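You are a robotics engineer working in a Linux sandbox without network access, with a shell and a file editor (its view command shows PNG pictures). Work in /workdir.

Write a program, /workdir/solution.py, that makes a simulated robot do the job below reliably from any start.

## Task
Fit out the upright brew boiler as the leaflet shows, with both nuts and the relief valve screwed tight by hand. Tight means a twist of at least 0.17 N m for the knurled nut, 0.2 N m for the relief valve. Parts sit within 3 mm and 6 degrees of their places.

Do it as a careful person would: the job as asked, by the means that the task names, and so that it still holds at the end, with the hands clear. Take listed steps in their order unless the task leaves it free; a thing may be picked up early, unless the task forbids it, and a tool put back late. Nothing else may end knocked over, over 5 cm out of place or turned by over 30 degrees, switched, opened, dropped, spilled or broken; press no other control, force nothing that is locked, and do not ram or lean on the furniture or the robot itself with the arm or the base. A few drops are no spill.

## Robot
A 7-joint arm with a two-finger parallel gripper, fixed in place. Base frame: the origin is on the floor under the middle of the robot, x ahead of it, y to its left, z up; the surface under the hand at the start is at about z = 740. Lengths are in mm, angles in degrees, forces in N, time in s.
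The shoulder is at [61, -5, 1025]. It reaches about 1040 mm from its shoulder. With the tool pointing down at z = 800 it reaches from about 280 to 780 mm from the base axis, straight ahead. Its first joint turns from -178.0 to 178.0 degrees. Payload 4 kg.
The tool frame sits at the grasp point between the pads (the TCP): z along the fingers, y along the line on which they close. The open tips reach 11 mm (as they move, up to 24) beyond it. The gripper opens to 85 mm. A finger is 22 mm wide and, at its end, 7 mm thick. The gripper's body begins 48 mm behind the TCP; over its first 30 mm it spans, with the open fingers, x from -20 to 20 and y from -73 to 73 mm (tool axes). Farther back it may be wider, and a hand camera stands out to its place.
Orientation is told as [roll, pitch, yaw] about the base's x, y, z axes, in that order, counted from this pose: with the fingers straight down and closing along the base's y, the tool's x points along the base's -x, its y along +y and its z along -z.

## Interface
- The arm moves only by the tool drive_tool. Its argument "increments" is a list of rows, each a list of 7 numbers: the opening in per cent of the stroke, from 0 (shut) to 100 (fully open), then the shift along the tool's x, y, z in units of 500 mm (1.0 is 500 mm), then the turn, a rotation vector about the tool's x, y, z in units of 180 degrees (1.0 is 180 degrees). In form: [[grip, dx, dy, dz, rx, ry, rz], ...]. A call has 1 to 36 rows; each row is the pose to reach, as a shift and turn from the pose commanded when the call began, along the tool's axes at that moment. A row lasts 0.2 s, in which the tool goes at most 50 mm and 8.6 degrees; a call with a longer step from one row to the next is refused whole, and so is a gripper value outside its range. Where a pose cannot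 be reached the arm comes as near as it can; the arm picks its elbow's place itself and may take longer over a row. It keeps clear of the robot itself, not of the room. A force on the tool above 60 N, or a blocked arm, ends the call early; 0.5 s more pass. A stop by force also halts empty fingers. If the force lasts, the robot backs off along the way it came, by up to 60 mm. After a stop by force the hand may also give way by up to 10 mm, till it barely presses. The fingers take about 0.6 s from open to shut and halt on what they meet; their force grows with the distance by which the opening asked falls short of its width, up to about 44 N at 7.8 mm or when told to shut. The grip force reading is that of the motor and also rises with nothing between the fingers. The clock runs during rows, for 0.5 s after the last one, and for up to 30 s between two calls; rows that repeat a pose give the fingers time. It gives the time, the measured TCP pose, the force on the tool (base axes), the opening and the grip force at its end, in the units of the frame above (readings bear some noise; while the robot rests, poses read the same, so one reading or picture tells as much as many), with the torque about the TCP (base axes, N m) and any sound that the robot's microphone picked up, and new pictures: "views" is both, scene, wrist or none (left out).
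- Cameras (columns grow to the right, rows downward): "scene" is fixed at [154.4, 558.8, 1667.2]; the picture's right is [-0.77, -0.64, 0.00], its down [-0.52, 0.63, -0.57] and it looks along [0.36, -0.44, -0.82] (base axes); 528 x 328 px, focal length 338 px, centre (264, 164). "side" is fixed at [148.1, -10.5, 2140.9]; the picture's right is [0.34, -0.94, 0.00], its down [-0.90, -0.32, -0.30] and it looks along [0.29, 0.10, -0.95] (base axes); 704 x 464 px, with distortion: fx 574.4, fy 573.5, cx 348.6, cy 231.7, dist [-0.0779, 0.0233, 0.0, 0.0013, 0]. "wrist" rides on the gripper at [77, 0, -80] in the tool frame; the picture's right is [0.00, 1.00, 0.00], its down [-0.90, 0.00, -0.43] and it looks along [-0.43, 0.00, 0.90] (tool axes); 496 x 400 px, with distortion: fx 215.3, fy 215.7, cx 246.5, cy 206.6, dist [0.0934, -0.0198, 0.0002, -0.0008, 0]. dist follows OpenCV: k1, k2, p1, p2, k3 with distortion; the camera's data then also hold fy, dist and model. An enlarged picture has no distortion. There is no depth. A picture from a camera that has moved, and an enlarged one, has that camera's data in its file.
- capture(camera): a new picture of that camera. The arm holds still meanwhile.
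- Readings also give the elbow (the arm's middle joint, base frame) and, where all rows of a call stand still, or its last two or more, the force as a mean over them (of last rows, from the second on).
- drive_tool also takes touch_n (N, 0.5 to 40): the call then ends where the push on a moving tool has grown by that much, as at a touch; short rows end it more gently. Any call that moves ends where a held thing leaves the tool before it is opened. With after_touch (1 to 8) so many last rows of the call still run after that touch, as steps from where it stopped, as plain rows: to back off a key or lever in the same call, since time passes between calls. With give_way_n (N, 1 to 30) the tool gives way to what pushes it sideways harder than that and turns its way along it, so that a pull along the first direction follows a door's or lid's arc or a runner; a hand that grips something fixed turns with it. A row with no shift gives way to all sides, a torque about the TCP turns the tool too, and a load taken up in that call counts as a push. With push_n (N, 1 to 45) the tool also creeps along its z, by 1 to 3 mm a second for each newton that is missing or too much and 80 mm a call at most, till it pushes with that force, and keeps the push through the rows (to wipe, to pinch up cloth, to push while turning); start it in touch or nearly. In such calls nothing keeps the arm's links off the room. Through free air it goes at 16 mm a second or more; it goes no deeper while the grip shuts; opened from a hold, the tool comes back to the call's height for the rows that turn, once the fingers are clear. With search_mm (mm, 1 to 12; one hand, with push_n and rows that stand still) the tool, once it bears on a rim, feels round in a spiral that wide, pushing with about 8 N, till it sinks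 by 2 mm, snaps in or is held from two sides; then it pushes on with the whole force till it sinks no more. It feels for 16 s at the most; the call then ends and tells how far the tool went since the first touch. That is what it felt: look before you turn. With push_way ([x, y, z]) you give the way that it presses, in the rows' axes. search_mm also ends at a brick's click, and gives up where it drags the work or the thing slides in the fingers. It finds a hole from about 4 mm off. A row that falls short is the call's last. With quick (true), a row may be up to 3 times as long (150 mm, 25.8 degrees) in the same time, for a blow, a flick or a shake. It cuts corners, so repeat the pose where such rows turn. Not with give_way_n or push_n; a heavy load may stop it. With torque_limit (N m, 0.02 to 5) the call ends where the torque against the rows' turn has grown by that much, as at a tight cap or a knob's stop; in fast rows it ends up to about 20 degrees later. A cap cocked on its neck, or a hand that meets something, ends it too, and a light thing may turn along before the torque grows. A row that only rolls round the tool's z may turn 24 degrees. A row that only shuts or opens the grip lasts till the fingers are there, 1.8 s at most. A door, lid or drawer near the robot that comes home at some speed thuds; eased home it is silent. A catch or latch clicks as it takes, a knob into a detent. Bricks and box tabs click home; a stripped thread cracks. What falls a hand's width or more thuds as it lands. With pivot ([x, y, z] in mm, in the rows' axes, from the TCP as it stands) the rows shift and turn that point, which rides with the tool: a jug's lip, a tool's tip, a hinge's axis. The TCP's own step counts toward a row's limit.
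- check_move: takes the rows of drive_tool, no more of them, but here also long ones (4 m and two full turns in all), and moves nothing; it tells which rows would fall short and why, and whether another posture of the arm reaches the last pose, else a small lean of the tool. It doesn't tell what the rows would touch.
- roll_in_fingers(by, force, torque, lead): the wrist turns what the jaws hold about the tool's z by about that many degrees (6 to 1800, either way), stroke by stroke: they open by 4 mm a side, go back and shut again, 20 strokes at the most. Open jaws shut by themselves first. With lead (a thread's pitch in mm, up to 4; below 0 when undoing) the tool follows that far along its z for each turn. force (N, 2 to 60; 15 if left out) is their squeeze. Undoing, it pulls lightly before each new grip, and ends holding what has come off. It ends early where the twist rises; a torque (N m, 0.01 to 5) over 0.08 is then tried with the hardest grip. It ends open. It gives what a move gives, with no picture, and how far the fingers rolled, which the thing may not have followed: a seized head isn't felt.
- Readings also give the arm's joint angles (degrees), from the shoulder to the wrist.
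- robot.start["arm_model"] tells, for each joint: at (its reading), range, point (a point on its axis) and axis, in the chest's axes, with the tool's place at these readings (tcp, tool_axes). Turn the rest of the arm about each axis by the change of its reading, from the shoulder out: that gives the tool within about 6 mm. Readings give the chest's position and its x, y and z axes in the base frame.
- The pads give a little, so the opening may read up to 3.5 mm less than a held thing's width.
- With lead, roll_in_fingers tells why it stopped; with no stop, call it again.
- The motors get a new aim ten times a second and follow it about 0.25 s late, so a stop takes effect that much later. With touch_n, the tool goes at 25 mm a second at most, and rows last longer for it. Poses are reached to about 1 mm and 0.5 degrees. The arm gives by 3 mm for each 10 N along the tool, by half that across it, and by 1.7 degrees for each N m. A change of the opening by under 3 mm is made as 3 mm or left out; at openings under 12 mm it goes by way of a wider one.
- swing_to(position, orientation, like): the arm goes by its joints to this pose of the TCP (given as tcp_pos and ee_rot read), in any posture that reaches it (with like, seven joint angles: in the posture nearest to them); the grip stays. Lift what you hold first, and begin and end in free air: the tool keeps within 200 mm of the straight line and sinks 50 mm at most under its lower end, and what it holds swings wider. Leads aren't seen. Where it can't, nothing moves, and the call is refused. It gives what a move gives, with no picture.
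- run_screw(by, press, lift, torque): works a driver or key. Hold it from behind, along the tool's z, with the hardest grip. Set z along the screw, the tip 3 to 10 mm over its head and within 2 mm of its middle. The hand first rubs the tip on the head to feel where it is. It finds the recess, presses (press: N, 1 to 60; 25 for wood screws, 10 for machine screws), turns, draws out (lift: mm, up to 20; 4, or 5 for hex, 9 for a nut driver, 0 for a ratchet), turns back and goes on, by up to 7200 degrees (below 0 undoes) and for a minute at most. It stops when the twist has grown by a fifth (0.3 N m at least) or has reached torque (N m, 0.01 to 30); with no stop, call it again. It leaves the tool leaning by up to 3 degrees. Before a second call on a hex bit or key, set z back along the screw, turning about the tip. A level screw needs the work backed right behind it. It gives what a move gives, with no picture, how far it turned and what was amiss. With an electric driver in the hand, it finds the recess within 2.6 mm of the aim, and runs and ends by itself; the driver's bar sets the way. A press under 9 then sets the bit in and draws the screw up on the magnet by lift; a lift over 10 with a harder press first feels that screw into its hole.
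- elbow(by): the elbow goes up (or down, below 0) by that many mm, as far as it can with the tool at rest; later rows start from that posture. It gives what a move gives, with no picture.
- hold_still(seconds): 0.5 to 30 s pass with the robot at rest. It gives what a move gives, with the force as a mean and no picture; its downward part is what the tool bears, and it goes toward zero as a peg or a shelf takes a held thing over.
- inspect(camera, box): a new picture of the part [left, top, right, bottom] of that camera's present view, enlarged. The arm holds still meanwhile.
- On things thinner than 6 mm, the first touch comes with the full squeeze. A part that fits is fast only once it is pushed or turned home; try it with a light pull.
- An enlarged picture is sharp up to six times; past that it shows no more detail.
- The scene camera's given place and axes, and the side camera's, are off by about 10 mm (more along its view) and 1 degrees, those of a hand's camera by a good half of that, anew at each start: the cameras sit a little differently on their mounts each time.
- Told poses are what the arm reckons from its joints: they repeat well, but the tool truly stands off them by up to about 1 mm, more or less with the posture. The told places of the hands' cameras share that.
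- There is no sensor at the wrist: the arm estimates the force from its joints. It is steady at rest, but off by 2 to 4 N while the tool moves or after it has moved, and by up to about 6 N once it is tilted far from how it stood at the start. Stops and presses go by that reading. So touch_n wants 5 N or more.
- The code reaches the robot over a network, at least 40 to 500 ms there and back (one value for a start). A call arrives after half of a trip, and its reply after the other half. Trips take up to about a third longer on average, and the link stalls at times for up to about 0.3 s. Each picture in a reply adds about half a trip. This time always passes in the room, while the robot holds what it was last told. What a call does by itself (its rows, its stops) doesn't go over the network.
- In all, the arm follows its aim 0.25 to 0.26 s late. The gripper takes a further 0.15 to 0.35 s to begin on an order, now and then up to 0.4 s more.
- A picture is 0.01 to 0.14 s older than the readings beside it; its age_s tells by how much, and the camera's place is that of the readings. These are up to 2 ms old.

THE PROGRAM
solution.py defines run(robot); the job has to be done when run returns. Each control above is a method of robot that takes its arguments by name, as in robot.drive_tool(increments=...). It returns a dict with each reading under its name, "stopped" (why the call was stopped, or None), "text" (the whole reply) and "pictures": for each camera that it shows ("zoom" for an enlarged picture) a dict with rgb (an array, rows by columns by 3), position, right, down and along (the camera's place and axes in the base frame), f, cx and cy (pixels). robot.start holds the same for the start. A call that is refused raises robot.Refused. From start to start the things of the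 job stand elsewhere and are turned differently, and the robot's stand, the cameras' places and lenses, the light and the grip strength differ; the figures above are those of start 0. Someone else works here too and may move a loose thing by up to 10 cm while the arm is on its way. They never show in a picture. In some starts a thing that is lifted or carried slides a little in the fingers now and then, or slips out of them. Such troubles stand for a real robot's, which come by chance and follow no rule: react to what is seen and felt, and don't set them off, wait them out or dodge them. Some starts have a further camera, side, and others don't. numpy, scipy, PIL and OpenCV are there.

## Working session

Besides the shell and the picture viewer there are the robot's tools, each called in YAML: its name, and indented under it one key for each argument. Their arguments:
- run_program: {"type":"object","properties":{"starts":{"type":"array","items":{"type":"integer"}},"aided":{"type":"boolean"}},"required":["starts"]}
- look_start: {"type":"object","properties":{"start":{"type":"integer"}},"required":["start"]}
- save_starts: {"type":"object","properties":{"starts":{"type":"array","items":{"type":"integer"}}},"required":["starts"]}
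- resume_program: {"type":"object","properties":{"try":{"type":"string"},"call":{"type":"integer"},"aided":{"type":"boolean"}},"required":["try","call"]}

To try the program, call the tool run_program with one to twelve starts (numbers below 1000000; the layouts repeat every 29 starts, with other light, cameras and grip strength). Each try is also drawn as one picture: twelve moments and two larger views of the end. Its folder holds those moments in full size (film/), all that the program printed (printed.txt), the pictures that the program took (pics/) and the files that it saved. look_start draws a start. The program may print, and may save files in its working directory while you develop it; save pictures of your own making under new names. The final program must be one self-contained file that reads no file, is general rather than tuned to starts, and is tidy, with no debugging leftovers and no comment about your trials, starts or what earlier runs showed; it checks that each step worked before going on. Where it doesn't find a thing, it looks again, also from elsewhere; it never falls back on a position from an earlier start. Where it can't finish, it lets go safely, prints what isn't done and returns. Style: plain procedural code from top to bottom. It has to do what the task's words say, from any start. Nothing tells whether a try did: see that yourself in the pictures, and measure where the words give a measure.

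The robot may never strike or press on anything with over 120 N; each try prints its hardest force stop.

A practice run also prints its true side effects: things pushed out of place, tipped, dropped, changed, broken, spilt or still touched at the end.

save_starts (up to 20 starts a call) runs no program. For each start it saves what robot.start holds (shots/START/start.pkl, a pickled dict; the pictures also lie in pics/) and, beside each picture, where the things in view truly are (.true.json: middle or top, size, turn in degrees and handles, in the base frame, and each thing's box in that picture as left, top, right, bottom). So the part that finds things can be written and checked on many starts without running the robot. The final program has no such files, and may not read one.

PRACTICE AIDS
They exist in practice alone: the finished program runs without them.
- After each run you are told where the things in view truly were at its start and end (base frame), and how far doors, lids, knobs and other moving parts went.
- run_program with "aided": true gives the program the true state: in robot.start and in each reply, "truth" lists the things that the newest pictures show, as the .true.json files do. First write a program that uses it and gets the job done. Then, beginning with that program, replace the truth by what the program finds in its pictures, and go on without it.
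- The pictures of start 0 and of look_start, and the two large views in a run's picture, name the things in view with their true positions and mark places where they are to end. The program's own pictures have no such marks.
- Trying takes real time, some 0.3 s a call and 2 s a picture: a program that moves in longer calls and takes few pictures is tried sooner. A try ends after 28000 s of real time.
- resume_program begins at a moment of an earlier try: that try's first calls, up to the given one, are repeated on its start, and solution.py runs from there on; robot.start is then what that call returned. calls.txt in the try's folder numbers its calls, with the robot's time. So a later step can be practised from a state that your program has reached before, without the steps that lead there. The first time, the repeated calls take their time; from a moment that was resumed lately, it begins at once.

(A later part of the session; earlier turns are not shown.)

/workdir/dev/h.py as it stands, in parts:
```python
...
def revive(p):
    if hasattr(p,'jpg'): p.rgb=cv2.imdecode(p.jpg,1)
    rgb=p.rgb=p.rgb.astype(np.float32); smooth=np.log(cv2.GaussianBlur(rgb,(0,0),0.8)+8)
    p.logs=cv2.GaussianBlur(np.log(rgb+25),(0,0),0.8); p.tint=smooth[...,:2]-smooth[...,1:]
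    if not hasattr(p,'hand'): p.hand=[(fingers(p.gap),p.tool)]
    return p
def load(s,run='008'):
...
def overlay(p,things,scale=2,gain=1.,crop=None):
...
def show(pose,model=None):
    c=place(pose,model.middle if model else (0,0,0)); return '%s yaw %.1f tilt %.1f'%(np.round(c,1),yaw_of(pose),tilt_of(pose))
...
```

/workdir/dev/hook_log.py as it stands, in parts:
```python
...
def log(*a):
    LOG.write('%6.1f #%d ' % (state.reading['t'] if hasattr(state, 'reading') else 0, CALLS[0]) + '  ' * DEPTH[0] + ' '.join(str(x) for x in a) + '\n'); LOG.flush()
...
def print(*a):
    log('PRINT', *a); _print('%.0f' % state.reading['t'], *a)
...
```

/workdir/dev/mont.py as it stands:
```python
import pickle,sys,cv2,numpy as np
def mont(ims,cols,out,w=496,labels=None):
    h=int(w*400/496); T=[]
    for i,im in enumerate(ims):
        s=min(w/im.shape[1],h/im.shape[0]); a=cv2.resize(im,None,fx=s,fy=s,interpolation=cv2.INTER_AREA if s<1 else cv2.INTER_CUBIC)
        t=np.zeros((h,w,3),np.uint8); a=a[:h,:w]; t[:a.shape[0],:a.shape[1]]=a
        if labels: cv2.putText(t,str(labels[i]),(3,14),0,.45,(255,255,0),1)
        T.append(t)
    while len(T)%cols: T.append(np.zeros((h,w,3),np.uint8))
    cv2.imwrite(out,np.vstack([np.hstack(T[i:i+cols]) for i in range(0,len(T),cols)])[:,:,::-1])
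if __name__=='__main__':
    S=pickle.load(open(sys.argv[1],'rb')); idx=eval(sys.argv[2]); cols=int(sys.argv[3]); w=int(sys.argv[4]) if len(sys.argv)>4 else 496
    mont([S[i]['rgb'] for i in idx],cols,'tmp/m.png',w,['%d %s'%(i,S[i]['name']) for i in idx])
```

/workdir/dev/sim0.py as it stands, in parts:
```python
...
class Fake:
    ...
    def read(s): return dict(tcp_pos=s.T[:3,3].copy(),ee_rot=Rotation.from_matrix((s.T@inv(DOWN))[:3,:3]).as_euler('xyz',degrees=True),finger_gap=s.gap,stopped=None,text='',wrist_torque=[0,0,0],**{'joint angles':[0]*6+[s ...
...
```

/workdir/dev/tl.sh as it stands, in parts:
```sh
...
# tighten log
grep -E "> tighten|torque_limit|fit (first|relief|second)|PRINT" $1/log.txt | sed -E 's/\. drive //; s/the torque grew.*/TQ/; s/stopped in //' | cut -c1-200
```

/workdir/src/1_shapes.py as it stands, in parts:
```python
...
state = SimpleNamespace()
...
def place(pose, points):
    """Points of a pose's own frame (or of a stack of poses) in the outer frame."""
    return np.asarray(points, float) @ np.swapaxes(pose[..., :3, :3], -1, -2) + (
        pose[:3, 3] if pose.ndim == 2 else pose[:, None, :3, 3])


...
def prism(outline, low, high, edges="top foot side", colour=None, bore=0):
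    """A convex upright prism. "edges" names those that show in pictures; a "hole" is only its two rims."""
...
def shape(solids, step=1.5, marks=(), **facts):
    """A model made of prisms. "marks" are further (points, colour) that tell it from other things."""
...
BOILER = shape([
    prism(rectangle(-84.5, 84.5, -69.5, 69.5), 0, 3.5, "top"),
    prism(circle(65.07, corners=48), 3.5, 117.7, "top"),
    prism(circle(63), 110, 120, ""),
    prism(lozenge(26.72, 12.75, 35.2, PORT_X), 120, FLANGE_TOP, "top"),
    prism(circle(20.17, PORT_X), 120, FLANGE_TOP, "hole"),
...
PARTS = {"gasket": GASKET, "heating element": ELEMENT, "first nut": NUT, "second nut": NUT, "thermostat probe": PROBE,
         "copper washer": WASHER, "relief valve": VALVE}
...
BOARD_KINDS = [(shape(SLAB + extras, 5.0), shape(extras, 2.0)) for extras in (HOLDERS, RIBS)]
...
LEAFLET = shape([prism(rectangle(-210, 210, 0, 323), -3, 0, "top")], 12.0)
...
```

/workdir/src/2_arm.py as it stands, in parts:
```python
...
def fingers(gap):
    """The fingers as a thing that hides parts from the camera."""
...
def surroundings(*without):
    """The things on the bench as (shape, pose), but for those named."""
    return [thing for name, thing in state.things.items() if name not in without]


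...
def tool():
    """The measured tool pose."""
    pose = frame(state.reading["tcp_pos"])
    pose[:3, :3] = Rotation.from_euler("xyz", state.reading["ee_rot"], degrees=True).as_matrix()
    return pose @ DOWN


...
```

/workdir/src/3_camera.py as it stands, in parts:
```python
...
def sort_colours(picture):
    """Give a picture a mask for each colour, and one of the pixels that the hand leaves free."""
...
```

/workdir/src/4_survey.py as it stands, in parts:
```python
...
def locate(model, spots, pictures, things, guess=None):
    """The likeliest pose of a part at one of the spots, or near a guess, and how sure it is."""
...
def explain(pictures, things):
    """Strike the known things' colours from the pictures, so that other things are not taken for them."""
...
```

```bash
cd /workdir; for s in 1 5 3 0 2; do echo == $s; grep -A1 -E "torque_limit': 0.6" runs/011_start$s/log.txt | grep -v '^--' | sed -E 's/\. drive //' | cut -c1-150; done; for s in 1 5 3; do echo == $s; sed -n '/> put_in relief/,$p' runs/011_start$s/log.txt | grep -E "limit|touch|held|fit" | sed -E 's/\. drive //; s/the torque grew.*/TQ/; s/stopped in //' | cut -c1-190; done
```

```text
== 1
 274.3 #142     n=10 g=0.0 {'torque_limit': 0.6} -> [620.1, 192.1, 904.0] [0.1, 0.2, -35.5] gap 24.8 F [-0.3, -2.4, -0.2] T [0.54, -0.07, 0.2] q [ -4 
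 277.2 #143     n=1 g=33.0  -> [620.1, 192.0, 904.0] [0.1, 0.2, -36.1] gap 33.5 F [-0.1, -3.1, -0.1] T [0.49, -0.04, 0.03] q [ -4  56 -56  64  44  80 
 422.9 #216     n=10 g=0.0 {'torque_limit': 0.6} -> [558.9, 154.3, 903.4] [0.0, -0.4, -37.1] gap 24.8 F [-2.6, -1.7, -0.2] T [0.18, -0.39, 0.24] q [-1
 425.8 #217     n=1 g=33.0  -> [558.9, 154.3, 903.5] [0.0, -0.4, -37.1] gap 33.5 F [-2.4, -1.3, -0.2] T [0.21, -0.37, 0.07] q [-14  52 -64  82  48  75
 721.0 #390     n=10 g=0.0 {'torque_limit': 0.6} -> [621.8, 118.0, 923.1] [0.0, 0.1, -45.2] gap 22.0 F [-1.1, -1.5, 2.3] T [0.16, -0.22, 0.45] q [-16 
 723.9 #391     n=1 g=32.0  -> [621.8, 118.0, 923.1] [0.0, 0.1, -45.7] gap 32.5 F [-1.0, -0.9, 2.3] T [0.1, -0.18, 0.12] q [-16  59 -70  67  54  86  9
== 5
 299.3 #150     n=10 g=0.0 {'torque_limit': 0.6} -> [663.9, 115.5, 902.3] [-0.1, 0.2, -56.1] gap 24.8 F [0.4, 0.6, 1.1] T [-0.06, -0.1, 0.22] q [-10  
 302.3 #151     n=1 g=33.0  -> [663.9, 115.5, 902.3] [-0.1, 0.1, -56.1] gap 33.6 F [0.7, 0.8, 1.0] T [-0.11, -0.04, 0.16] q [-10  60 -59  57  48  84  
 480.9 #232     n=10 g=0.0 {'torque_limit': 0.6} -> [734.4, 100.0, 903.5] [0.2, -0.3, -97.9] gap 24.8 F [-0.4, 2.1, 2.3] T [-0.46, 0.03, 0.18] q [  1 
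 484.4 #233     n=1 g=33.0  -> [734.4, 100.0, 903.5] [0.2, -0.3, -98.4] gap 33.2 F [0.7, 1.6, 1.5] T [-0.28, 0.17, 0.02] q [  1  64 -35  31  31  90  6
 703.3 #358     n=10 g=0.0 {'torque_limit': 0.6} -> [712.9, 168.0, 923.1] [-0.2, -0.5, -80.6] gap 22.8 F [-0.2, -2.0, 1.2] T [-0.15, -0.06, 0.23] q [ 
 707.1 #359     n=1 g=32.0  -> [712.9, 169.0, 923.2] [-0.2, -0.5, -80.6] gap 32.1 F [0.4, 0.1, 0.7] T [-0.15, -0.13, 0.05] q [  6  63 -37  31  33  92 
== 3
 306.1 #160     n=10 g=0.0 {'torque_limit': 0.6} -> [513.5, 253.9, 904.1] [0.1, 0.0, -39.5] gap 24.8 F [1.4, 0.8, 1.8] T [-0.26, 0.29, 0.35] q [ -5  5
 311.1 #161     n=1 g=33.0  -> [513.6, 253.5, 903.9] [0.1, 0.0, -40.6] gap 33.1 F [1.2, 0.8, 1.8] T [-0.26, 0.31, -0.06] q [ -5  58 -75  82  56  81  6
 427.7 #227     n=10 g=0.0 {'torque_limit': 0.6} -> [512.7, 181.4, 903.9] [-0.7, 0.1, -87.8] gap 24.4 F [0.0, 1.2, 0.9] T [-0.25, 0.26, 0.08] q [-13  
 430.3 #228     n=1 g=33.0  -> [512.8, 181.4, 903.9] [-0.7, 0.1, -88.3] gap 33.1 F [-0.5, 1.4, 0.6] T [-0.3, 0.18, 0.06] q [-13  50 -66  88  46  73  3
 651.9 #356     n=10 g=0.0 {'torque_limit': 0.6} -> [575.8, 215.3, 922.5] [0.0, 0.2, -48.1] gap 22.4 F [-0.4, 0.8, 1.2] T [-0.29, 0.08, 0.21] q [ -5  
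 654.9 #357     n=1 g=32.0  -> [575.9, 215.3, 922.6] [-0.1, 0.2, -48.6] gap 32.4 F [-0.3, 0.8, 1.3] T [-0.28, 0.11, -0.13] q [ -5  53 -61  71  45  80 
== 0
 306.3 #159     n=10 g=0.0 {'torque_limit': 0.6} -> [554.2, 187.6, 903.3] [0.1, 0.1, -34.4] gap 24.4 F [-0.2, -0.2, -0.1] T [0.04, -0.01, 0.37] q [-10
 309.7 #160     n=1 g=33.0  -> [554.3, 187.6, 903.2] [0.1, 0.1, -35.2] gap 33.2 F [-0.9, -0.5, 0.3] T [0.18, -0.16, -0.14] q [-10  52 -62  80  46  75 
 502.3 #260     n=10 g=0.0 {'torque_limit': 0.6} -> [579.6, 121.0, 903.5] [0.1, 0.0, -46.8] gap 24.9 F [1.3, -0.7, -0.6] T [0.12, 0.1, 0.09] q [-18  5
 505.3 #261     n=1 g=33.0  -> [579.6, 121.0, 903.6] [0.1, 0.0, -46.9] gap 33.2 F [0.9, -1.0, -0.6] T [0.22, 0.04, -0.02] q [-18  53 -64  79  48  77  
== 2
 268.0 #143     n=10 g=0.0 {'torque_limit': 0.6} -> [553.2, 84.2, 904.0] [0.3, 0.1, -71.1] gap 24.5 F [1.6, 0.1, 0.2] T [-0.15, 0.22, 0.1] q [-24  50 
 270.6 #144     n=1 g=33.0  -> [553.2, 84.2, 904.0] [0.3, 0.1, -71.1] gap 33.2 F [1.7, -0.1, 0.3] T [-0.12, 0.21, 0.1] q [-24  50 -65  87  47  73  62]
 423.0 #217     n=10 g=0.0 {'torque_limit': 0.6} -> [607.3, 132.1, 903.4] [-0.2, -0.2, -42.2] gap 24.8 F [1.3, 0.5, 0.6] T [-0.11, 0.19, 0.19] q [-16 
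 426.8 #218     n=1 g=33.0  -> [607.3, 132.1, 903.5] [-0.2, -0.2, -42.2] gap 32.9 F [1.2, 0.2, 0.6] T [-0.1, 0.21, 0.01] q [-16  61 -73  72  57  85  8
== 1
 622.9 #344       fit boiler [600.8 154.1 815.1] yaw -59.5 tilt 0.4 moved [0.7 0.5 0. ] [ 0.  -0.  -0.9] support 0.91
 622.9 #345     fit relief valve [ 0.5 -0.1 23.7] yaw 85.1 tilt 179.8 moved [0.4 0.4 0.1] [-0.   0.  -0.4] support 0.71
 622.9 #345     held moved [ 0.6 -0.2 -0.1] [ 0.  -0.   0.4] world [529.1 192.1 967.2] yaw -59.0 tilt 0.2 truth [([530.0, 191.0, 969.0], 61.0, 1)]
 625.2 #347     n=8 g=0.0 {'touch_n': 6} -> [620.8, 118.6, 922.7] [-0.5, 0.0, 150.9] gap 22.8 F [-0.2, -0.2, 2.0] T [-0.01, -0.07, 0.16] q [ -8  48 -43  68  32  75 -62] row 8: the force on t
 637.5 #353     n=12 g=0.0 {'torque_limit': 0.25} -> [621.9, 118.4, 923.0] [-0.1, 0.0, -165.5] gap 22.8 F [1.7, -1.4, 0.0] T [0.09, 0.19, 0.05] q [ 20  42  17  69 -12  71  11] row 7: TQ
 646.6 #357     n=20 g=0.0 {'torque_limit': 0.28} -> [621.6, 118.0, 922.7] [0.2, 0.2, -87.3] gap 22.4 F [-3.1, 0.5, 1.3] T [0.0, -0.36, -0.06] q [-15  57 -67  68  51  84  49]  
 655.0 #361     n=12 g=0.0 {'torque_limit': 0.25} -> [621.6, 118.5, 922.4] [-0.1, -0.3, 51.2] gap 22.4 F [-1.5, -0.9, 0.5] T [0.01, -0.13, 0.07] q [  42   55   70   71  -51   86 -108]  
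 667.4 #365     n=12 g=0.0 {'torque_limit': 0.25} -> [621.9, 118.8, 922.4] [0.0, -0.2, 51.5] gap 22.8 F [-2.5, -2.3, 0.3] T [0.42, -0.37, 0.0] q [  41   54   68   70  -50   85 -108]  
 681.8 #372     n=12 g=0.0 {'torque_limit': 0.25} -> [621.8, 118.6, 921.3] [0.0, -0.1, 51.5] gap 22.4 F [0.0, -1.9, 2.5] T [0.2, -0.28, 0.04] q [  42   55   70   70  -51   86 -108]  
 696.0 #378     n=12 g=0.0 {'torque_limit': 0.25} -> [621.7, 118.2, 922.6] [0.1, 0.1, 51.5] gap 22.8 F [-3.7, -2.3, 1.7] T [0.04, -0.22, 0.03] q [  42   56   72   70  -52   87 -107]  
 710.7 #383     n=12 g=0.0 {'torque_limit': 0.25} -> [622.1, 118.6, 922.7] [-0.2, 0.0, -145.9] gap 22.8 F [-0.1, -1.2, 0.2] T [-0.06, -0.22, -0.24] q [17 42 11 69 -8 70 28] row 6: TQ
 719.9 #389     n=20 g=0.0 {'torque_limit': 0.28} -> [621.4, 118.2, 923.1] [0.2, 0.0, -31.5] gap 22.8 F [-2.3, 1.7, 0.9] T [-0.25, -0.09, -0.18] q [-16  60 -73  67  56  88 103] row 3: TQ
 721.0 #390     n=10 g=0.0 {'torque_limit': 0.6} -> [621.8, 118.0, 923.1] [0.0, 0.1, -45.2] gap 22.0 F [-1.1, -1.5, 2.3] T [0.16, -0.22, 0.45] q [-16  59 -70  67  54  86  90]  
 729.1 #396     fit relief valve [621.6 118.2 893.2] yaw -60.5 tilt 0.8 moved [-0.1 -0.   0.3] [-0.1  0.5 -1.1] support 0.71
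== 5
 594.8 #310       fit boiler [704.  128.8 815. ] yaw 77.2 tilt 0.3 moved [-0.4 -0.1  0. ] [-0.   0.  -0.4] support 0.87
 594.8 #311     fit relief valve [-0.7  0.7 23.3] yaw -145.7 tilt 174.2 moved [ 0.1 -0.4  0.1] [ 0.  -0.  -0.2] support 0.32
 594.8 #311     held moved [-4.1 -0.9  8.4] [-0.7  2.7  5.1] world [653.7  84.6 957.2] yaw 72.8 tilt 2.9 truth [([656.0, 86.0, 963.0], 132.0, 0)]
 597.1 #313     n=8 g=0.0 {'touch_n': 6} -> [714.6, 170.6, 926.8] [0.2, 3.6, -127.6] gap 22.8 F [0.1, -0.4, 1.2] T [0.08, -0.16, 0.27] q [  3  60 -40  38  32  86  26] row 8: the force on the
 607.9 #319     n=12 g=0.0 {'torque_limit': 0.25} -> [712.6, 168.6, 922.6] [0.1, -0.1, 53.9] gap 22.8 F [0.4, 0.0, 1.4] T [0.02, 0.08, 0.1] q [  25   61   43   34  -36   92 -128]  
 620.9 #323     n=12 g=0.0 {'torque_limit': 0.25} -> [712.9, 168.6, 922.2] [0.1, 0.0, 54.5] gap 22.8 F [1.2, -0.3, 0.1] T [0.05, 0.08, 0.09] q [  22   60   32   34  -28   90 -131]  
 634.1 #327     n=12 g=0.0 {'torque_limit': 0.25} -> [713.1, 169.2, 921.9] [0.0, 0.0, 53.7] gap 22.0 F [1.5, 1.7, 0.8] T [0.29, -0.07, 0.14] q [  25   62   45   34  -38   93 -128]  
 646.9 #331     n=12 g=0.0 {'torque_limit': 0.25} -> [712.8, 168.9, 921.9] [0.0, -0.1, 54.4] gap 22.8 F [1.1, 1.9, 0.2] T [0.06, -0.2, 0.12] q [  26   61   45   35  -39   92 -127]  
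 661.9 #337     n=12 g=0.0 {'torque_limit': 0.25} -> [712.8, 168.6, 922.6] [0.2, 0.0, 54.3] gap 22.8 F [-1.6, 0.1, 0.5] T [-0.18, -0.22, 0.12] q [  23   60   35   34  -30   91 -130]  
 675.0 #341     n=12 g=0.0 {'torque_limit': 0.25} -> [713.0, 168.3, 923.2] [-0.1, 0.3, -63.8] gap 22.4 F [1.0, -0.8, 1.7] T [0.02, -0.02, 0.12] q [ 10  60 -20  32  17  90  96] row 3: TQ
 680.9 #346     n=20 g=0.0 {'torque_limit': 0.28} -> [712.6, 169.6, 923.2] [0.1, 0.0, -85.0] gap 22.8 F [1.3, 1.0, -0.6] T [-0.15, 0.16, 0.08] q [  6  62 -36  32  31  91  70]  
 692.2 #351     n=12 g=0.0 {'torque_limit': 0.25} -> [712.4, 168.9, 922.7] [0.0, 0.5, -39.1] gap 22.8 F [1.4, 0.1, 1.5] T [-0.14, 0.11, 0.01] q [  6  63 -38  31  33  92 116] row 2: TQ
 698.8 #357     n=20 g=0.0 {'torque_limit': 0.28} -> [712.6, 169.3, 923.0] [-0.1, -0.3, -65.7] gap 22.4 F [1.3, -0.6, 1.1] T [-0.07, 0.09, -0.03] q [  6  63 -39  32  35  92  89] row 16: TQ
 703.3 #358     n=10 g=0.0 {'torque_limit': 0.6} -> [712.9, 168.0, 923.1] [-0.2, -0.5, -80.6] gap 22.8 F [-0.2, -2.0, 1.2] T [-0.15, -0.06, 0.23] q [  6  63 -37  31  33  92  75]  
 712.6 #364     fit relief valve [712.6 168.8 893.4] yaw 71.2 tilt 0.9 moved [0.5 0.5 0.2] [ 0.8 -0.4 -6.1] support 0.79
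== 3
 549.4 #309       fit boiler [534.7 215.7 814.9] yaw -1.6 tilt 0.4 moved [-0.5  0.  -0. ] [-0.  -0.   0.1] support 0.88
 549.4 #310     fit relief valve [ 1.1 -0.1 24.2] yaw 147.1 tilt 179.8 moved [ 1.  -0.  -0.3] [0.1 0.1 0.4] support 0.69
 549.4 #310     held moved [0.9 0.6 0.3] [ 0.1 -0.1 -0.4] world [466.6 174.1 975.5] yaw -1.0 tilt 0.4 truth [([467.0, 174.0, 976.0], 119.0, 1)]
 554.8 #315     n=8 g=0.0 {'touch_n': 6} -> [575.4, 214.8, 923.6] [0.5, -0.2, -151.7] gap 22.8 F [-0.5, 1.2, 1.2] T [-0.32, 0.07, 0.01] q [ -4  53 -60  71  44  80 -24] row 8: the force on th
 566.4 #321     n=12 g=0.0 {'torque_limit': 0.25} -> [576.0, 214.9, 921.3] [0.0, 0.1, 62.2] gap 22.0 F [0.3, -0.1, 1.1] T [-0.17, 0.18, -0.08] q [  54   53   69   74  -49   83 -107]  
 580.5 #326     n=12 g=0.0 {'torque_limit': 0.25} -> [576.1, 215.1, 922.1] [0.0, -0.3, 62.0] gap 22.8 F [1.9, 1.2, 0.9] T [-0.07, 0.21, 0.01] q [  54   54   72   74  -51   85 -106]  
 597.0 #332     n=12 g=0.0 {'torque_limit': 0.25} -> [575.7, 214.6, 921.0] [-0.1, 0.3, 62.0] gap 22.8 F [1.0, -3.3, 0.1] T [-0.15, 0.03, 0.02] q [  55   55   72   74  -51   85 -106]  
 614.4 #338     n=12 g=0.0 {'torque_limit': 0.25} -> [576.3, 215.0, 922.7] [0.1, -0.3, 62.4] gap 22.4 F [-0.6, 0.8, 1.0] T [-0.09, 0.1, -0.14] q [  54   54   70   74  -50   84 -106]  
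 629.4 #344     n=12 g=0.0 {'torque_limit': 0.25} -> [576.1, 214.9, 922.0] [0.0, 0.0, 62.3] gap 22.8 F [0.0, -0.3, 1.5] T [-0.02, 0.02, -0.05] q [  55   55   73   74  -52   86 -105]  
 644.2 #350     n=12 g=0.0 {'torque_limit': 0.25} -> [575.8, 215.0, 923.4] [0.1, 0.4, -36.6] gap 22.8 F [0.8, 0.7, 1.5] T [-0.32, -0.03, 0.17] q [ -3  51 -55  71  40  78  94] row 2: TQ
 649.5 #355     n=20 g=0.0 {'torque_limit': 0.28} -> [575.6, 215.3, 922.6] [0.0, 0.1, -34.1] gap 22.8 F [-0.1, 1.5, 1.0] T [-0.12, 0.05, -0.09] q [ -5  55 -65  71  48  82  92] row 7: TQ
 651.9 #356     n=10 g=0.0 {'torque_limit': 0.6} -> [575.8, 215.3, 922.5] [0.0, 0.2, -48.1] gap 22.4 F [-0.4, 0.8, 1.2] T [-0.29, 0.08, 0.21] q [ -5  53 -62  71  46  80  79]  
 660.0 #362     fit relief valve [575.9 215.  892.7] yaw -1.7 tilt 2.4 moved [-0.4  1.  -0.1] [ 2.4  0.8 -0.1] support 0.65
```

```bash
cd /workdir; cat > dev/lg.sh <<'EOF'
#!/bin/bash
# lg.sh run from-pattern [n]: compact log
sed -n "/$2/,\$p" runs/$1/log.txt | sed -E 's/\. drive //; s/the torque grew.*/TQ/; s/stopped in //; s/the force on the tool changed.*/TOUCH/; s/ T \[[^]]*\]//; s/ q \[[^]]*\]//' | head -${3:-60} | cut -c1-${4:-210}
EOF
chmod +x dev/lg.sh; dev/lg.sh 011_start17 "> install heating" 75 | grep -v -E "n=(5|6|9|2[0-9]) g=85|snap [2-9][0-9]"
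```

```text
 113.6 #53 > install heating element
 113.6 #53   > take heating element
 113.6 #53     < plan_grasp heating element parking None slant 0 goal [417.9  -5.3 847.3] cpu 0.0
 113.6 #54     n=12 g=62.1  -> [338.2, -46.2, 940.6] [0.1, 0.2, -152.5] gap 62.7 F [1.3, 1.4, -1.0]  
 117.7 #56     n=4 g=62.1  -> [417.8, -4.8, 941.7] [-0.1, -0.4, -151.8] gap 62.4 F [1.3, 0.1, 0.0]  
 120.1 #57     < locate heating element [417.9  -5.3 792.9] yaw 117.7 tilt 0.0 sure 0.61 truth [([418.0, -5.0, 790.0], 118.0, 0)] cpu 0.6
 120.1 #57     < plan_grasp heating element parking None slant 0 goal [417.9  -5.3 846.6] cpu 0.0
 120.1 #57     > pick heating element
 120.1 #58       n=1 g=66.0  -> [417.7, -5.1, 941.9] [-0.1, -0.3, -152.3] gap 66.8 F [0.8, 0.2, -0.7]  
 123.1 #59       n=3 g=66.0  -> [417.8, -5.1, 898.1] [0.1, 0.3, -151.8] gap 66.8 F [0.1, 2.0, -0.1]  
 124.7 #60       n=4 g=66.0  -> [418.0, -6.0, 864.4] [0.0, 0.2, -152.3] gap 66.8 F [0.8, -0.7, 0.3]  
 126.4 #61       n=5 g=66.0 {'touch_n': 8} -> [418.2, -5.2, 846.7] [0.2, -0.3, -152.3] gap 66.5 F [0.9, 0.8, 0.1]  
 128.4 #62       n=1 g=0.0  -> [418.3, -5.2, 847.0] [0.2, -0.3, -152.4] gap 0.0 F [0.9, 0.7, 0.2]  
 130.3 #63       n=1 g=66.0  -> [418.3, -5.2, 847.0] [0.2, -0.3, -152.4] gap 66.0 F [0.8, 0.6, 0.1]  
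 132.0 #63 PRINT Trouble with the heating element: the fingers did not close on the heating element.
 132.0 #63 > recover heating element
 132.0 #64   n=1 g=74.0  -> [418.4, -5.2, 847.0] [0.2, -0.3, -152.4] gap 74.0 F [0.6, 1.0, 0.2]  
 133.4 #65   n=6 g=74.0  -> [417.9, -5.4, 906.7] [0.2, -0.2, -152.3] gap 74.0 F [0.2, 0.5, -0.9]  
 135.5 #65   > survey heating element
 135.5 #66     n=1 g=85.0  -> [417.9, -5.4, 906.7] [-0.2, -0.5, -152.4] gap 84.8 F [0.2, 1.3, 0.0]  
 137.0 #67     n=12 g=85.0  -> [489.3, -220.1, 1070.4] [0.3, 0.1, -84.1] gap 84.8 F [1.8, 1.6, -0.7]  
 167.8 #85     n=7 g=85.0  -> [600.3, -280.0, 1070.3] [-0.2, 0.0, 95.9] gap 84.8 F [1.3, 1.9, -0.4]  
 170.9 #86     < track_boiler True [615.5  63.2 739.5] yaw -102.2 tilt 0.2 truth [([616.0, 63.0, 816.0], -102.0, 0)] cpu 0.4
 170.9 #86     < locate heating element [356.5 -57.2 763.6] yaw 3.8 tilt 83.3 sure 0.49 truth [([353.0, -55.0, 762.0], -129.0, 83)] cpu 3.3
 170.9 #86     < locate thermostat probe [ 627.9 -166.   786.3] yaw 12.0 tilt 3.3 sure 0.50 truth [([627.0, -165.0, 787.0], -111.0, 0)] cpu 0.8
 170.9 #86     < locate relief valve [ 367.3 -109.3  751.5] yaw 156.2 tilt 90.9 sure 0.61 truth [([367.0, -109.0, 752.0], -143.0, 93)] cpu 3.8
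 170.9 #86     < locate first nut [420.2 243.6 745.5] yaw -11.6 tilt 0.0 sure 0.82 truth [([420.0, 244.0, 746.0], -101.0, 0), ([373.0, 142.0, 746.0], -13.0, 0)] cpu 0.8
 170.9 #86     < locate first nut [373.5 142.1 745.7] yaw 2.9 tilt 0.0 sure 0.77 truth [([420.0, 244.0, 746.0], -101.0, 0), ([373.0, 142.0, 746.0], -13.0, 0)] cpu 0.6
 170.9 #86     < locate copper washer [635.9 269.5 755.8] yaw -115.3 tilt 0.0 sure 0.79 truth [([636.0, 269.0, 757.0], -96.0, 0)] cpu 0.6
 170.9 #86   < survey 
        boiler [615.6  63.  815.3] yaw -102.2 tilt 0.2
        gasket [620.3  84.4 867. ] yaw 77.8 tilt 0.2
        board 1 [600.3 314.2 748.1] yaw -95.9 tilt 0.0
        board 2 [ 568.2 -195.8  790. ] yaw -110.4 tilt 0.0
        leaflet [829.9  71.9 871.4] yaw -88.0 tilt 55.0
        heating element [356.5 -57.2 763.6] yaw 3.8 tilt 83.3
        thermostat probe [ 627.9 -166.   786.3] yaw 12.0 tilt 3.3
        relief valve [ 367.3 -109.3  751.5] yaw 156.2 tilt 90.9
        first nut [420.2 243.6 745.5] yaw -11.6 tilt 0.0
        second nut [373.5 142.1 745.7] yaw 2.9 tilt 0.0
        copper washer [635.9 269.5 755.8] yaw -115.3 tilt 0.0
 cam [1.6 3.8 7.4] [0.27, 0.31, -0.16] cpu 13.0
 170.9 #86 > install heating element
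 170.9 #86   > take heating element
 170.9 #86     < plan_grasp heating element parking 0 slant 22 goal [356.8 -52.9 774.8] cpu 0.2
 189.9 #89     n=4 g=85.0  -> [384.5, -8.3, 900.5] [21.0, -7.5, 169.3] gap 84.8 F [0.4, 1.0, -0.8]  
 192.4 #90     < locate heating element [359.9 -54.5 769.3] yaw 17.0 tilt 93.7 sure 0.26 truth [([353.0, -55.0, 762.0], -129.0, 83)] cpu 0.6
 192.4 #90 PRINT Trouble with the heating element: the heating element is no longer where it was.
 192.4 #90 > recover heating element
 195.6 #91   > survey heating element
 195.6 #92     n=1 g=85.0  -> [383.9, -7.1, 960.3] [21.0, -7.4, 169.4] gap 84.8 F [0.0, 0.5, -1.1]  
```

View /workdir/runs/011_start17/film.png

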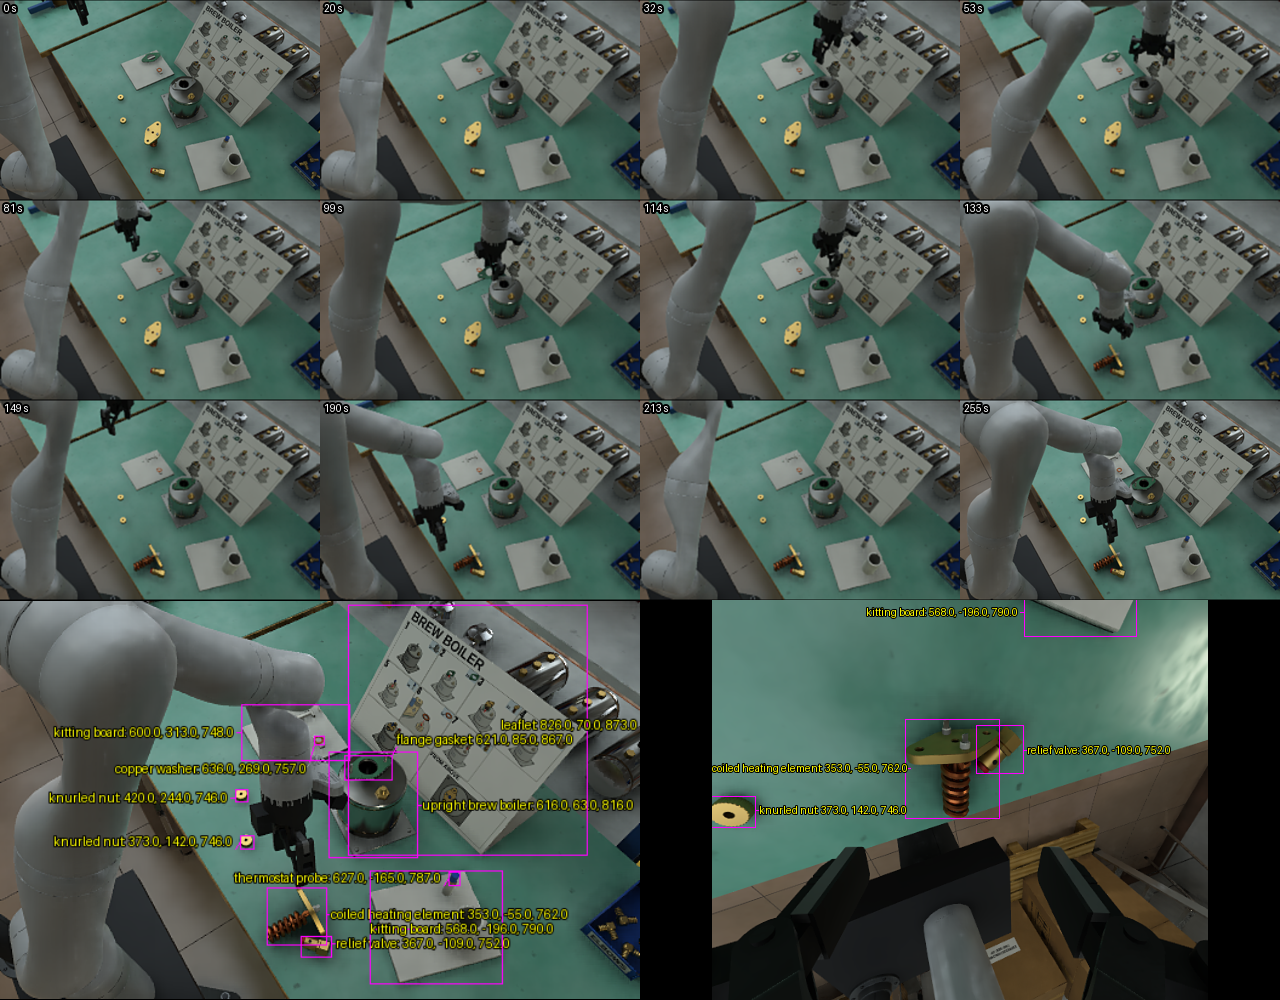

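```bash
cd /workdir; cat >> dev/h.py <<'EOF'
def things_of(d):
    th={}
    for n,(x,w) in d['things'].items():
        th[n]=(PARTS[n] if n in PARTS else BOILER if n=='boiler' else LEAFLET if n=='leaflet' else BOARD_KINDS[x][0] if n.startswith('board') else shape([prism(x,0,65)],50)),w
    return th
def run_data(run):
    D=pickle.load(open('/workdir/runs/%s/data.pkl'%run,'rb')); state.bare=D['bare']; state.bench=D['bench']; state.fitted={}; state.held=None
    state.cast=D['pics'][-1]['cast']; return D
def pic(D,i,setup=True):
    d=D['pics'][i]; p=SimpleNamespace(**d); p.hand=[(fingers(p.gap),p.tool)]+([(PARTS[d['held'][0]],p.tool@d['held'][1])] if d['held'] else [])
    if setup: state.camera=d['camera']; state.things=things_of(d)
    return sort_colours(revive(p))
def masks_img(p):
    im=np.zeros(p.rgb.shape,np.uint8)
    for c,v in dict(red=(255,0,0),copper=(200,100,40),brass=(230,220,60),green=(0,140,0),bench=(60,110,110),blue=(0,0,255),pale=(200,200,200)).items(): im[p.masks[c]]=v
    return im
def save(ims,name='tmp/m.png',cols=3,h=420):
    ims=[cv2.resize(i,(int(i.shape[1]*h/i.shape[0]),h),interpolation=cv2.INTER_AREA) for i in ims]; w=max(i.shape[1] for i in ims)
    ims=[np.pad(i,((0,2),(0,w-i.shape[1]+2),(0,0))) for i in ims]; ims+=[ims[0]*0]*(-len(ims)%cols)
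    cv2.imwrite(name,np.vstack([np.hstack(ims[k:k+cols]) for k in range(0,len(ims),cols)])[...,::-1])
EOF
cat > dev/v1.py <<'EOF'
exec(open('/workdir/dev/h.py').read())
# v1.py run name ids...
D=run_data(sys.argv[1]); name=sys.argv[2]; ps=[pic(D,int(i)) for i in sys.argv[3:]]
m,g=state.things[name]; explain(ps,surroundings(name))
pose,sure=locate(m,[place(g,m.anchor)],ps,surroundings(name),g); print(show(g,m),show(pose,m),sure,[(t['centre'],t['yaw'],t['tilt']) for t in ps[-1].truth or [] if name.split()[-1] in t['name']])
save([x for p in ps for x in (overlay(p,[(m,g)],1,1.5),overlay(p,[(m,pose)],1,1.5),masks_img(p))])
EOF
grep -n -B4 "sure 0.26" runs/011_start17/log.txt | cut -c1-100; python dev/v1.py 011_start17 "heating element" 33 34
```

```text
154- 170.9 #87     . drive n=22 g=85.0  -> [295.0, 7.6, 912.3] [21.0, -7.2, 169.4] gap 84.8 F [0.9, 
155- 189.9 #88     snap 33
156- 189.9 #89     . drive n=4 g=85.0  -> [384.5, -8.3, 900.5] [21.0, -7.5, 169.3] gap 84.8 F [0.4, 
157- 192.4 #90     snap 34
158: 192.4 #90     < locate heating element [359.9 -54.5 769.3] yaw 17.0 tilt 93.7 sure 0.26 truth [
[356.5 -57.2 763.6] yaw 3.8 tilt 83.3 [358.3 -50.6 770.5] yaw 23.3 tilt 91.0 0.27048236667606834 [([353.0, -55.0, 762.0], -129.0, 83)]
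```

View /workdir/tmp/m.png

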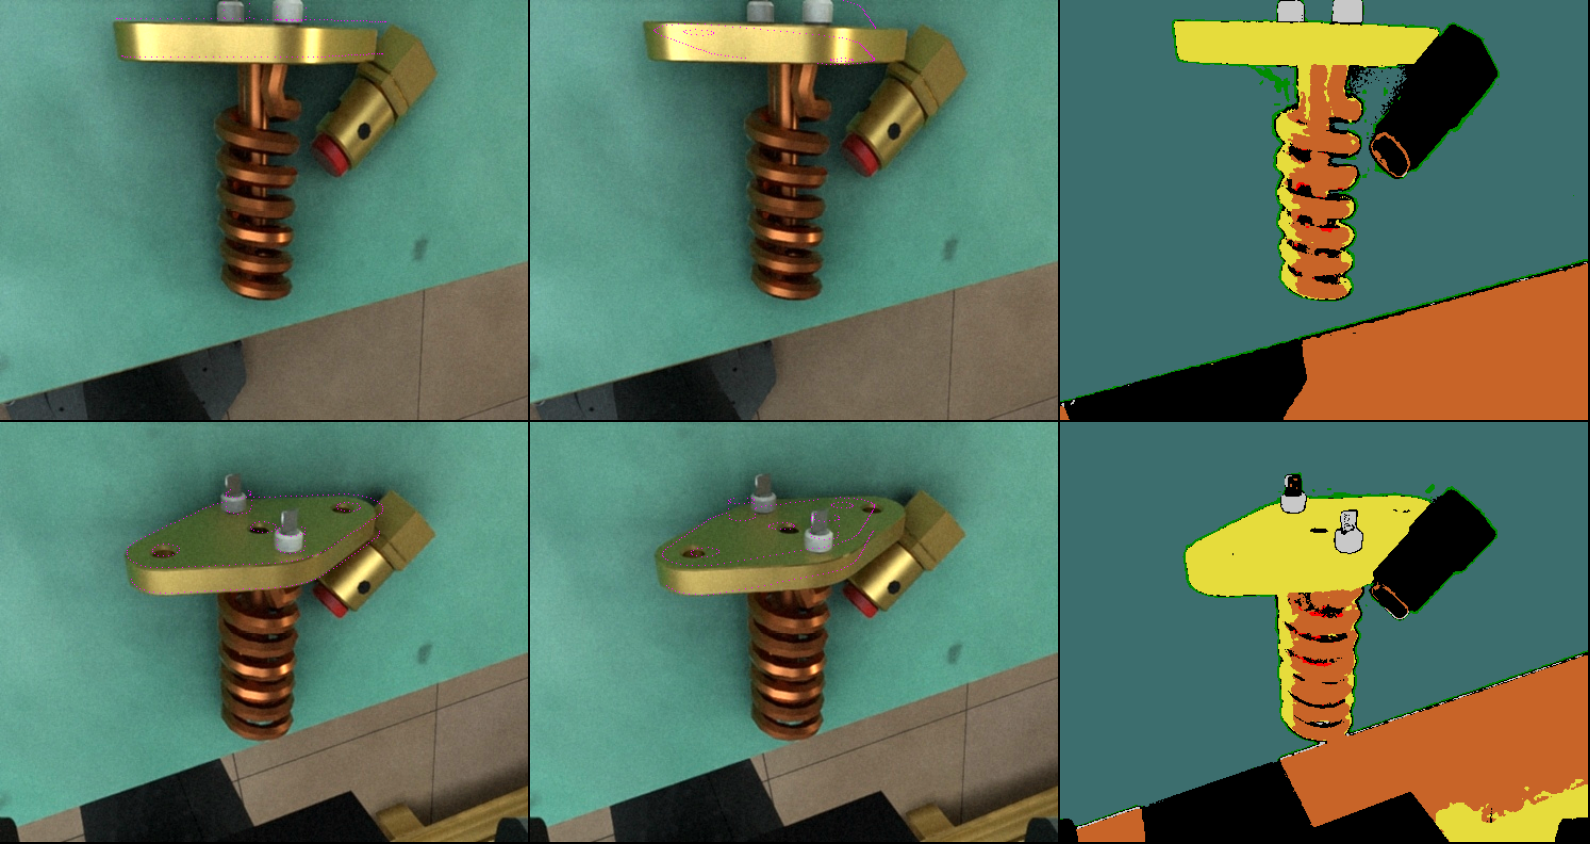

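```bash
cd /workdir; for s in 0 1 2 5; do echo == $s; dev/lg.sh 011_start$s "> install relief" 400 | grep -E "relief|valve|held|PRINT|touch_n': 5|board" | head -28; done
```

```text
== 0
 573.4 #313 > install relief valve
 573.4 #313   > take relief valve
 573.4 #313 PRINT Trouble with the relief valve: the relief valve cannot be grasped as it lies.
 573.4 #313 > recover relief valve
 577.1 #315   > survey relief valve
 606.1 #336     < locate relief valve [585.5  -0.4 757.9] yaw 136.1 tilt 93.4 sure 0.62 truth [([586.0, 0.0, 760.0], -164.0, 93)] cpu 4.3
        board 1 [542.2 411.1 747.9] yaw -76.4 tilt 0.0
        board 2 [586.3 -67.4 789.9] yaw -86.4 tilt 0.0
        relief valve [585.5  -0.4 757.9] yaw 136.1 tilt 93.4
 606.1 #336 > install relief valve
 606.1 #336   > take relief valve
 606.1 #336 PRINT Trouble with the relief valve: the relief valve cannot be grasped as it lies.
 606.1 #336 > recover relief valve
 615.7 #337   > survey relief valve
 645.9 #358     < locate relief valve [585.8  -0.4 757.5] yaw 135.3 tilt 92.8 sure 0.61 truth [([586.0, 0.0, 760.0], -164.0, 93)] cpu 4.4
        board 1 [542.  411.1 747.9] yaw -76.4 tilt 0.0
        board 2 [586.2 -67.4 789.9] yaw -86.3 tilt 0.0
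        relief valve [585.8  -0.4 757.5] yaw 135.3 tilt 92.8
 645.9 #358 > install relief valve
 645.9 #358   > take relief valve
 645.9 #358 PRINT Trouble with the relief valve: the relief valve cannot be grasped as it lies.
== 1
 493.1 #267 > install relief valve
 493.1 #267   > take relief valve
 493.1 #267     < plan_grasp relief valve parking 93 slant 15 goal [436.  -28.9 769.1] cpu 0.7
 500.3 #271     < locate relief valve [447.1 -24.5 750.3] yaw -155.5 tilt 93.6 sure 0.65 truth [([447.0, -25.0, 752.0], -95.0, 93)] cpu 1.0
 500.3 #271 PRINT Trouble with the relief valve: the relief valve cannot be grasped as it lies.
 500.3 #271 > recover relief valve
 505.0 #273   > survey relief valve
 538.3 #295     < locate relief valve [446.7 -24.9 751.2] yaw -155.3 tilt 91.6 sure 0.70 truth [([447.0, -25.0, 752.0], -95.0, 93)] cpu 4.3
        board 1 [591.2 400.6 747.9] yaw -83.5 tilt 0.0
        board 2 [ 604.3 -112.4  789.9] yaw -78.6 tilt 0.0
        relief valve [446.7 -24.9 751.2] yaw -155.3 tilt 91.6
 538.3 #295 > install relief valve
 538.3 #295   > take relief valve
 538.3 #295     < plan_grasp relief valve parking 93 slant 15 goal [436.5 -19.3 769.2] cpu 0.7
 556.2 #300     < locate relief valve [446.5 -25.2 751.2] yaw -155.4 tilt 92.9 sure 0.60 truth [([447.0, -25.0, 752.0], -95.0, 93)] cpu 1.1
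 556.2 #300     < plan_grasp relief valve parking 93 slant 15 goal [435.9 -19.6 768.9] cpu 0.7
 556.2 #300     > pick relief valve
 565.6 #306     > park relief valve
 565.6 #307       fit relief valve [-10.2   0.2  18.4] yaw -164.9 tilt 90.2 moved [-0.2  0.6 -0.6] [ 0.4 -0.1 -0. ] support 0.52
 565.6 #307       held moved [-0.6 -0.3 -0.4] [-0.  -0.   0.4] world [447.  -24.9 786.8] yaw -156.1 tilt 92.7 truth [([447.0, -25.0, 788.0], -95.0, 93)]
 572.5 #309       fit relief valve [-10.    0.1  18.2] yaw -165.3 tilt 90.1 moved [-0.2  0.   0.2] [-0.4  0.1  0. ] support 0.60
 572.5 #309       held moved [ 0.2 -0.1 -0.2] [ 0.  -0.  -0.4] world [ 464.9 -260.8  774.5] yaw -32.3 tilt 92.8 truth [([465.0, -260.0, 775.0], 59.0, 93)]
 573.6 #311       n=8 g=0.0 {'touch_n': 5} -> [476.1, -261.5, 770.4] [14.9, -3.2, 147.2] gap 22.0 F [-0.6, -1.8, 1.8] row 8: TOUCH
 579.4 #314     < plan_grasp relief valve parking 0 slant 18 goal [ 477.  -267.7  768. ] cpu 0.1
 582.6 #318     < locate relief valve [ 460.7 -264.9  751.1] yaw -60.0 tilt 93.0 sure 0.60 truth [([461.0, -265.0, 752.0], 60.0, 93)] cpu 0.9
 582.6 #318     < plan_grasp relief valve parking 0 slant 18 goal [ 474.5 -272.8  768.6] cpu 0.2
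 582.6 #318     > pick relief valve
 591.1 #324     > park relief valve
== 2
 493.0 #269 > install relief valve
 493.0 #269   > take relief valve
 493.0 #269     < plan_grasp relief valve parking 93 slant 10 goal [325.9 -72.4 768.1] cpu 0.3
 498.4 #273     < locate relief valve [332.1 -68.6 750.3] yaw -124.4 tilt 92.4 sure 0.57 truth [([332.0, -68.0, 752.0], -64.0, 93)] cpu 0.8
 498.4 #273     < plan_grasp relief valve parking 93 slant 13 goal [326.7 -71.2 768.3] cpu 0.3
 498.4 #273     > pick relief valve
 507.5 #279     > park relief valve
 507.5 #280       fit relief valve [-10.5   0.3  16.9] yaw -150.1 tilt 74.8 moved [-0.3 -0.1 -0.3] [ 0.1 -0.   0. ] support 0.42
 507.5 #280       held moved [ 3.3  0.4 -6.3] [  0.4 -36.9  -1.4] world [331.1 -68.5 789.8] yaw -122.1 tilt 129.3 truth [([332.0, -68.0, 787.0], -64.0, 92)]
 507.5 #280 PRINT Trouble with the relief valve: there is no place to set the relief valve down.
 507.5 #280 > recover relief valve
 509.5 #281   > survey relief valve
        board 1 [564.6 377.1 747.9] yaw -90.2 tilt 0.0
        board 2 [ 554.1 -152.8  789.8] yaw -75.1 tilt 0.0
 540.9 #302 > install relief valve
 540.9 #302   > put_in relief valve
 540.9 #302     > park relief valve
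 540.9 #303       fit relief valve [-8.2  0.3 12.8] yaw -150.9 tilt 37.9 moved [ 0.   0.2 -0. ] [ 0.1 -0.   0.1] support 0.50
 540.9 #303       held moved [ 0.  -0.1 -0. ] [-0.  -0.   0.1] world [ 598.6 -271.3 1056.1] yaw -50.7 tilt 142.5 truth [([599.0, -270.0, 1054.0], 6.0, 106)]
 540.9 #303 PRINT Trouble with the relief valve: there is no place to set the relief valve down.
 540.9 #303 > recover relief valve
 545.3 #304   > survey relief valve
        board 1 [ 553.7 -152.8  789.8] yaw -75.1 tilt 0.0
        board 2 [564.9 377.2 747.9] yaw -90.3 tilt 0.0
 574.0 #324 > install relief valve
 574.0 #324   > put_in relief valve
 574.0 #324     > park relief valve
 574.0 #325       fit relief valve [-8.2  0.2 12.8] yaw -150.9 tilt 37.9 moved [ 0.  0. -0.] [-0.  0. -0.] support 0.44
== 5
 547.7 #280 > install relief valve
 547.7 #280   > take relief valve
 547.7 #280     < plan_grasp relief valve parking 0 slant 18 goal [583.4 -32.2 767.9] cpu 0.1
 551.8 #284     < locate relief valve [576.2 -18.7 751.4] yaw -32.6 tilt 93.0 sure 0.61 truth [([577.0, -19.0, 752.0], 28.0, 93)] cpu 1.3
 551.8 #284     < plan_grasp relief valve parking 0 slant 18 goal [583.5 -32.9 768.9] cpu 0.2
 551.8 #284     > pick relief valve
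 561.2 #290     > park relief valve
 561.2 #291       fit relief valve [-9.3  0.1 20.7] yaw -150.1 tilt 105.1 moved [-0.1  0.3 -0.4] [-0.1  0.1  0. ] support 0.56
 561.2 #291       held moved [-0.4 -0.3 -0.1] [-0.  -0.  -0.2] world [576.3 -19.9 787.1] yaw -32.4 tilt 92.9 truth [([576.0, -19.0, 788.0], 28.0, 92)]
 569.2 #293       fit relief valve [-9.3  0.1 20.7] yaw -150.1 tilt 105.0 moved [-0.1  0.  -0. ] [ 0.1  0.  -0. ] support 0.58
 569.2 #293       held moved [-0.  0. -0.] [-0.  -0.1  0.1] world [ 529.1 -315.5  783.7] yaw 85.9 tilt 0.3 truth [([529.0, -316.0, 783.0], 146.0, 1)]
 570.6 #295       n=8 g=0.0 {'touch_n': 5} -> [518.2, -330.6, 780.6] [0.8, 74.8, -123.5] gap 22.8 F [4.6, 1.5, -0.7] row 7: TOUCH
 576.4 #298     < plan_grasp relief valve parking None slant 6 goal [ 527.3 -317.2  790.1] cpu 0.2
 581.9 #302     < locate relief valve [ 528.1 -316.3  764.7] yaw 85.7 tilt 0.0 sure 0.61 truth [([528.0, -317.0, 765.0], 146.0, 0)] cpu 0.9
 581.9 #302     < plan_grasp relief valve parking None slant 6 goal [ 527.3 -317.5  788.6] cpu 0.2
 581.9 #302     > pick relief valve
 590.9 #308   > put_in relief valve
 594.8 #311     fit relief valve [-0.7  0.7 23.3] yaw -145.7 tilt 174.2 moved [ 0.1 -0.4  0.1] [ 0.  -0.  -0.2] support 0.32
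 594.8 #311     held moved [-4.1 -0.9  8.4] [-0.7  2.7  5.1] world [653.7  84.6 957.2] yaw 72.8 tilt 2.9 truth [([656.0, 86.0, 963.0], 132.0, 0)]
 601.8 #315   > tighten relief valve
 709.6 #360   > check relief valve
 712.6 #364     fit relief valve [712.6 168.8 893.4] yaw 71.2 tilt 0.9 moved [0.5 0.5 0.2] [ 0.8 -0.4 -6.1] support 0.79
```

```bash
cd /workdir; cat > dev/v2.py <<'EOF'
exec(open('/workdir/dev/h.py').read())
# held pictures: run:id ...
ims=[]
for a in sys.argv[1:]:
    r,i=a.split(':'); D=run_data(r); p=pic(D,int(i)); d=D['pics'][int(i)]; m=PARTS[d['held'][0]]
    ims+=[overlay(p,[(m,p.tool@d['held'][1])],1,1.6),masks_img(p)]
save(ims,cols=4,h=330)
EOF
for s in 1 2 3 5; do grep -B1 "fit relief valve \[-\?[0-9 ]\?[0-9]\.[0-9]" runs/011_start$s/log.txt | grep snap | awk -v s=$s '{printf "011_start%s:%s ", s, $NF}'; done; echo
```

```text
011_start1:65 011_start1:69 011_start1:70 011_start1:74 011_start2:55 011_start2:66 011_start2:77 011_start3:53 011_start3:54 011_start3:58 011_start5:53 011_start5:54 011_start5:58 
```

```bash
cd /workdir; python dev/v2.py 011_start1:65 011_start1:69 011_start1:74 011_start2:55 011_start3:53 011_start5:58
```

```text
(no output)
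```

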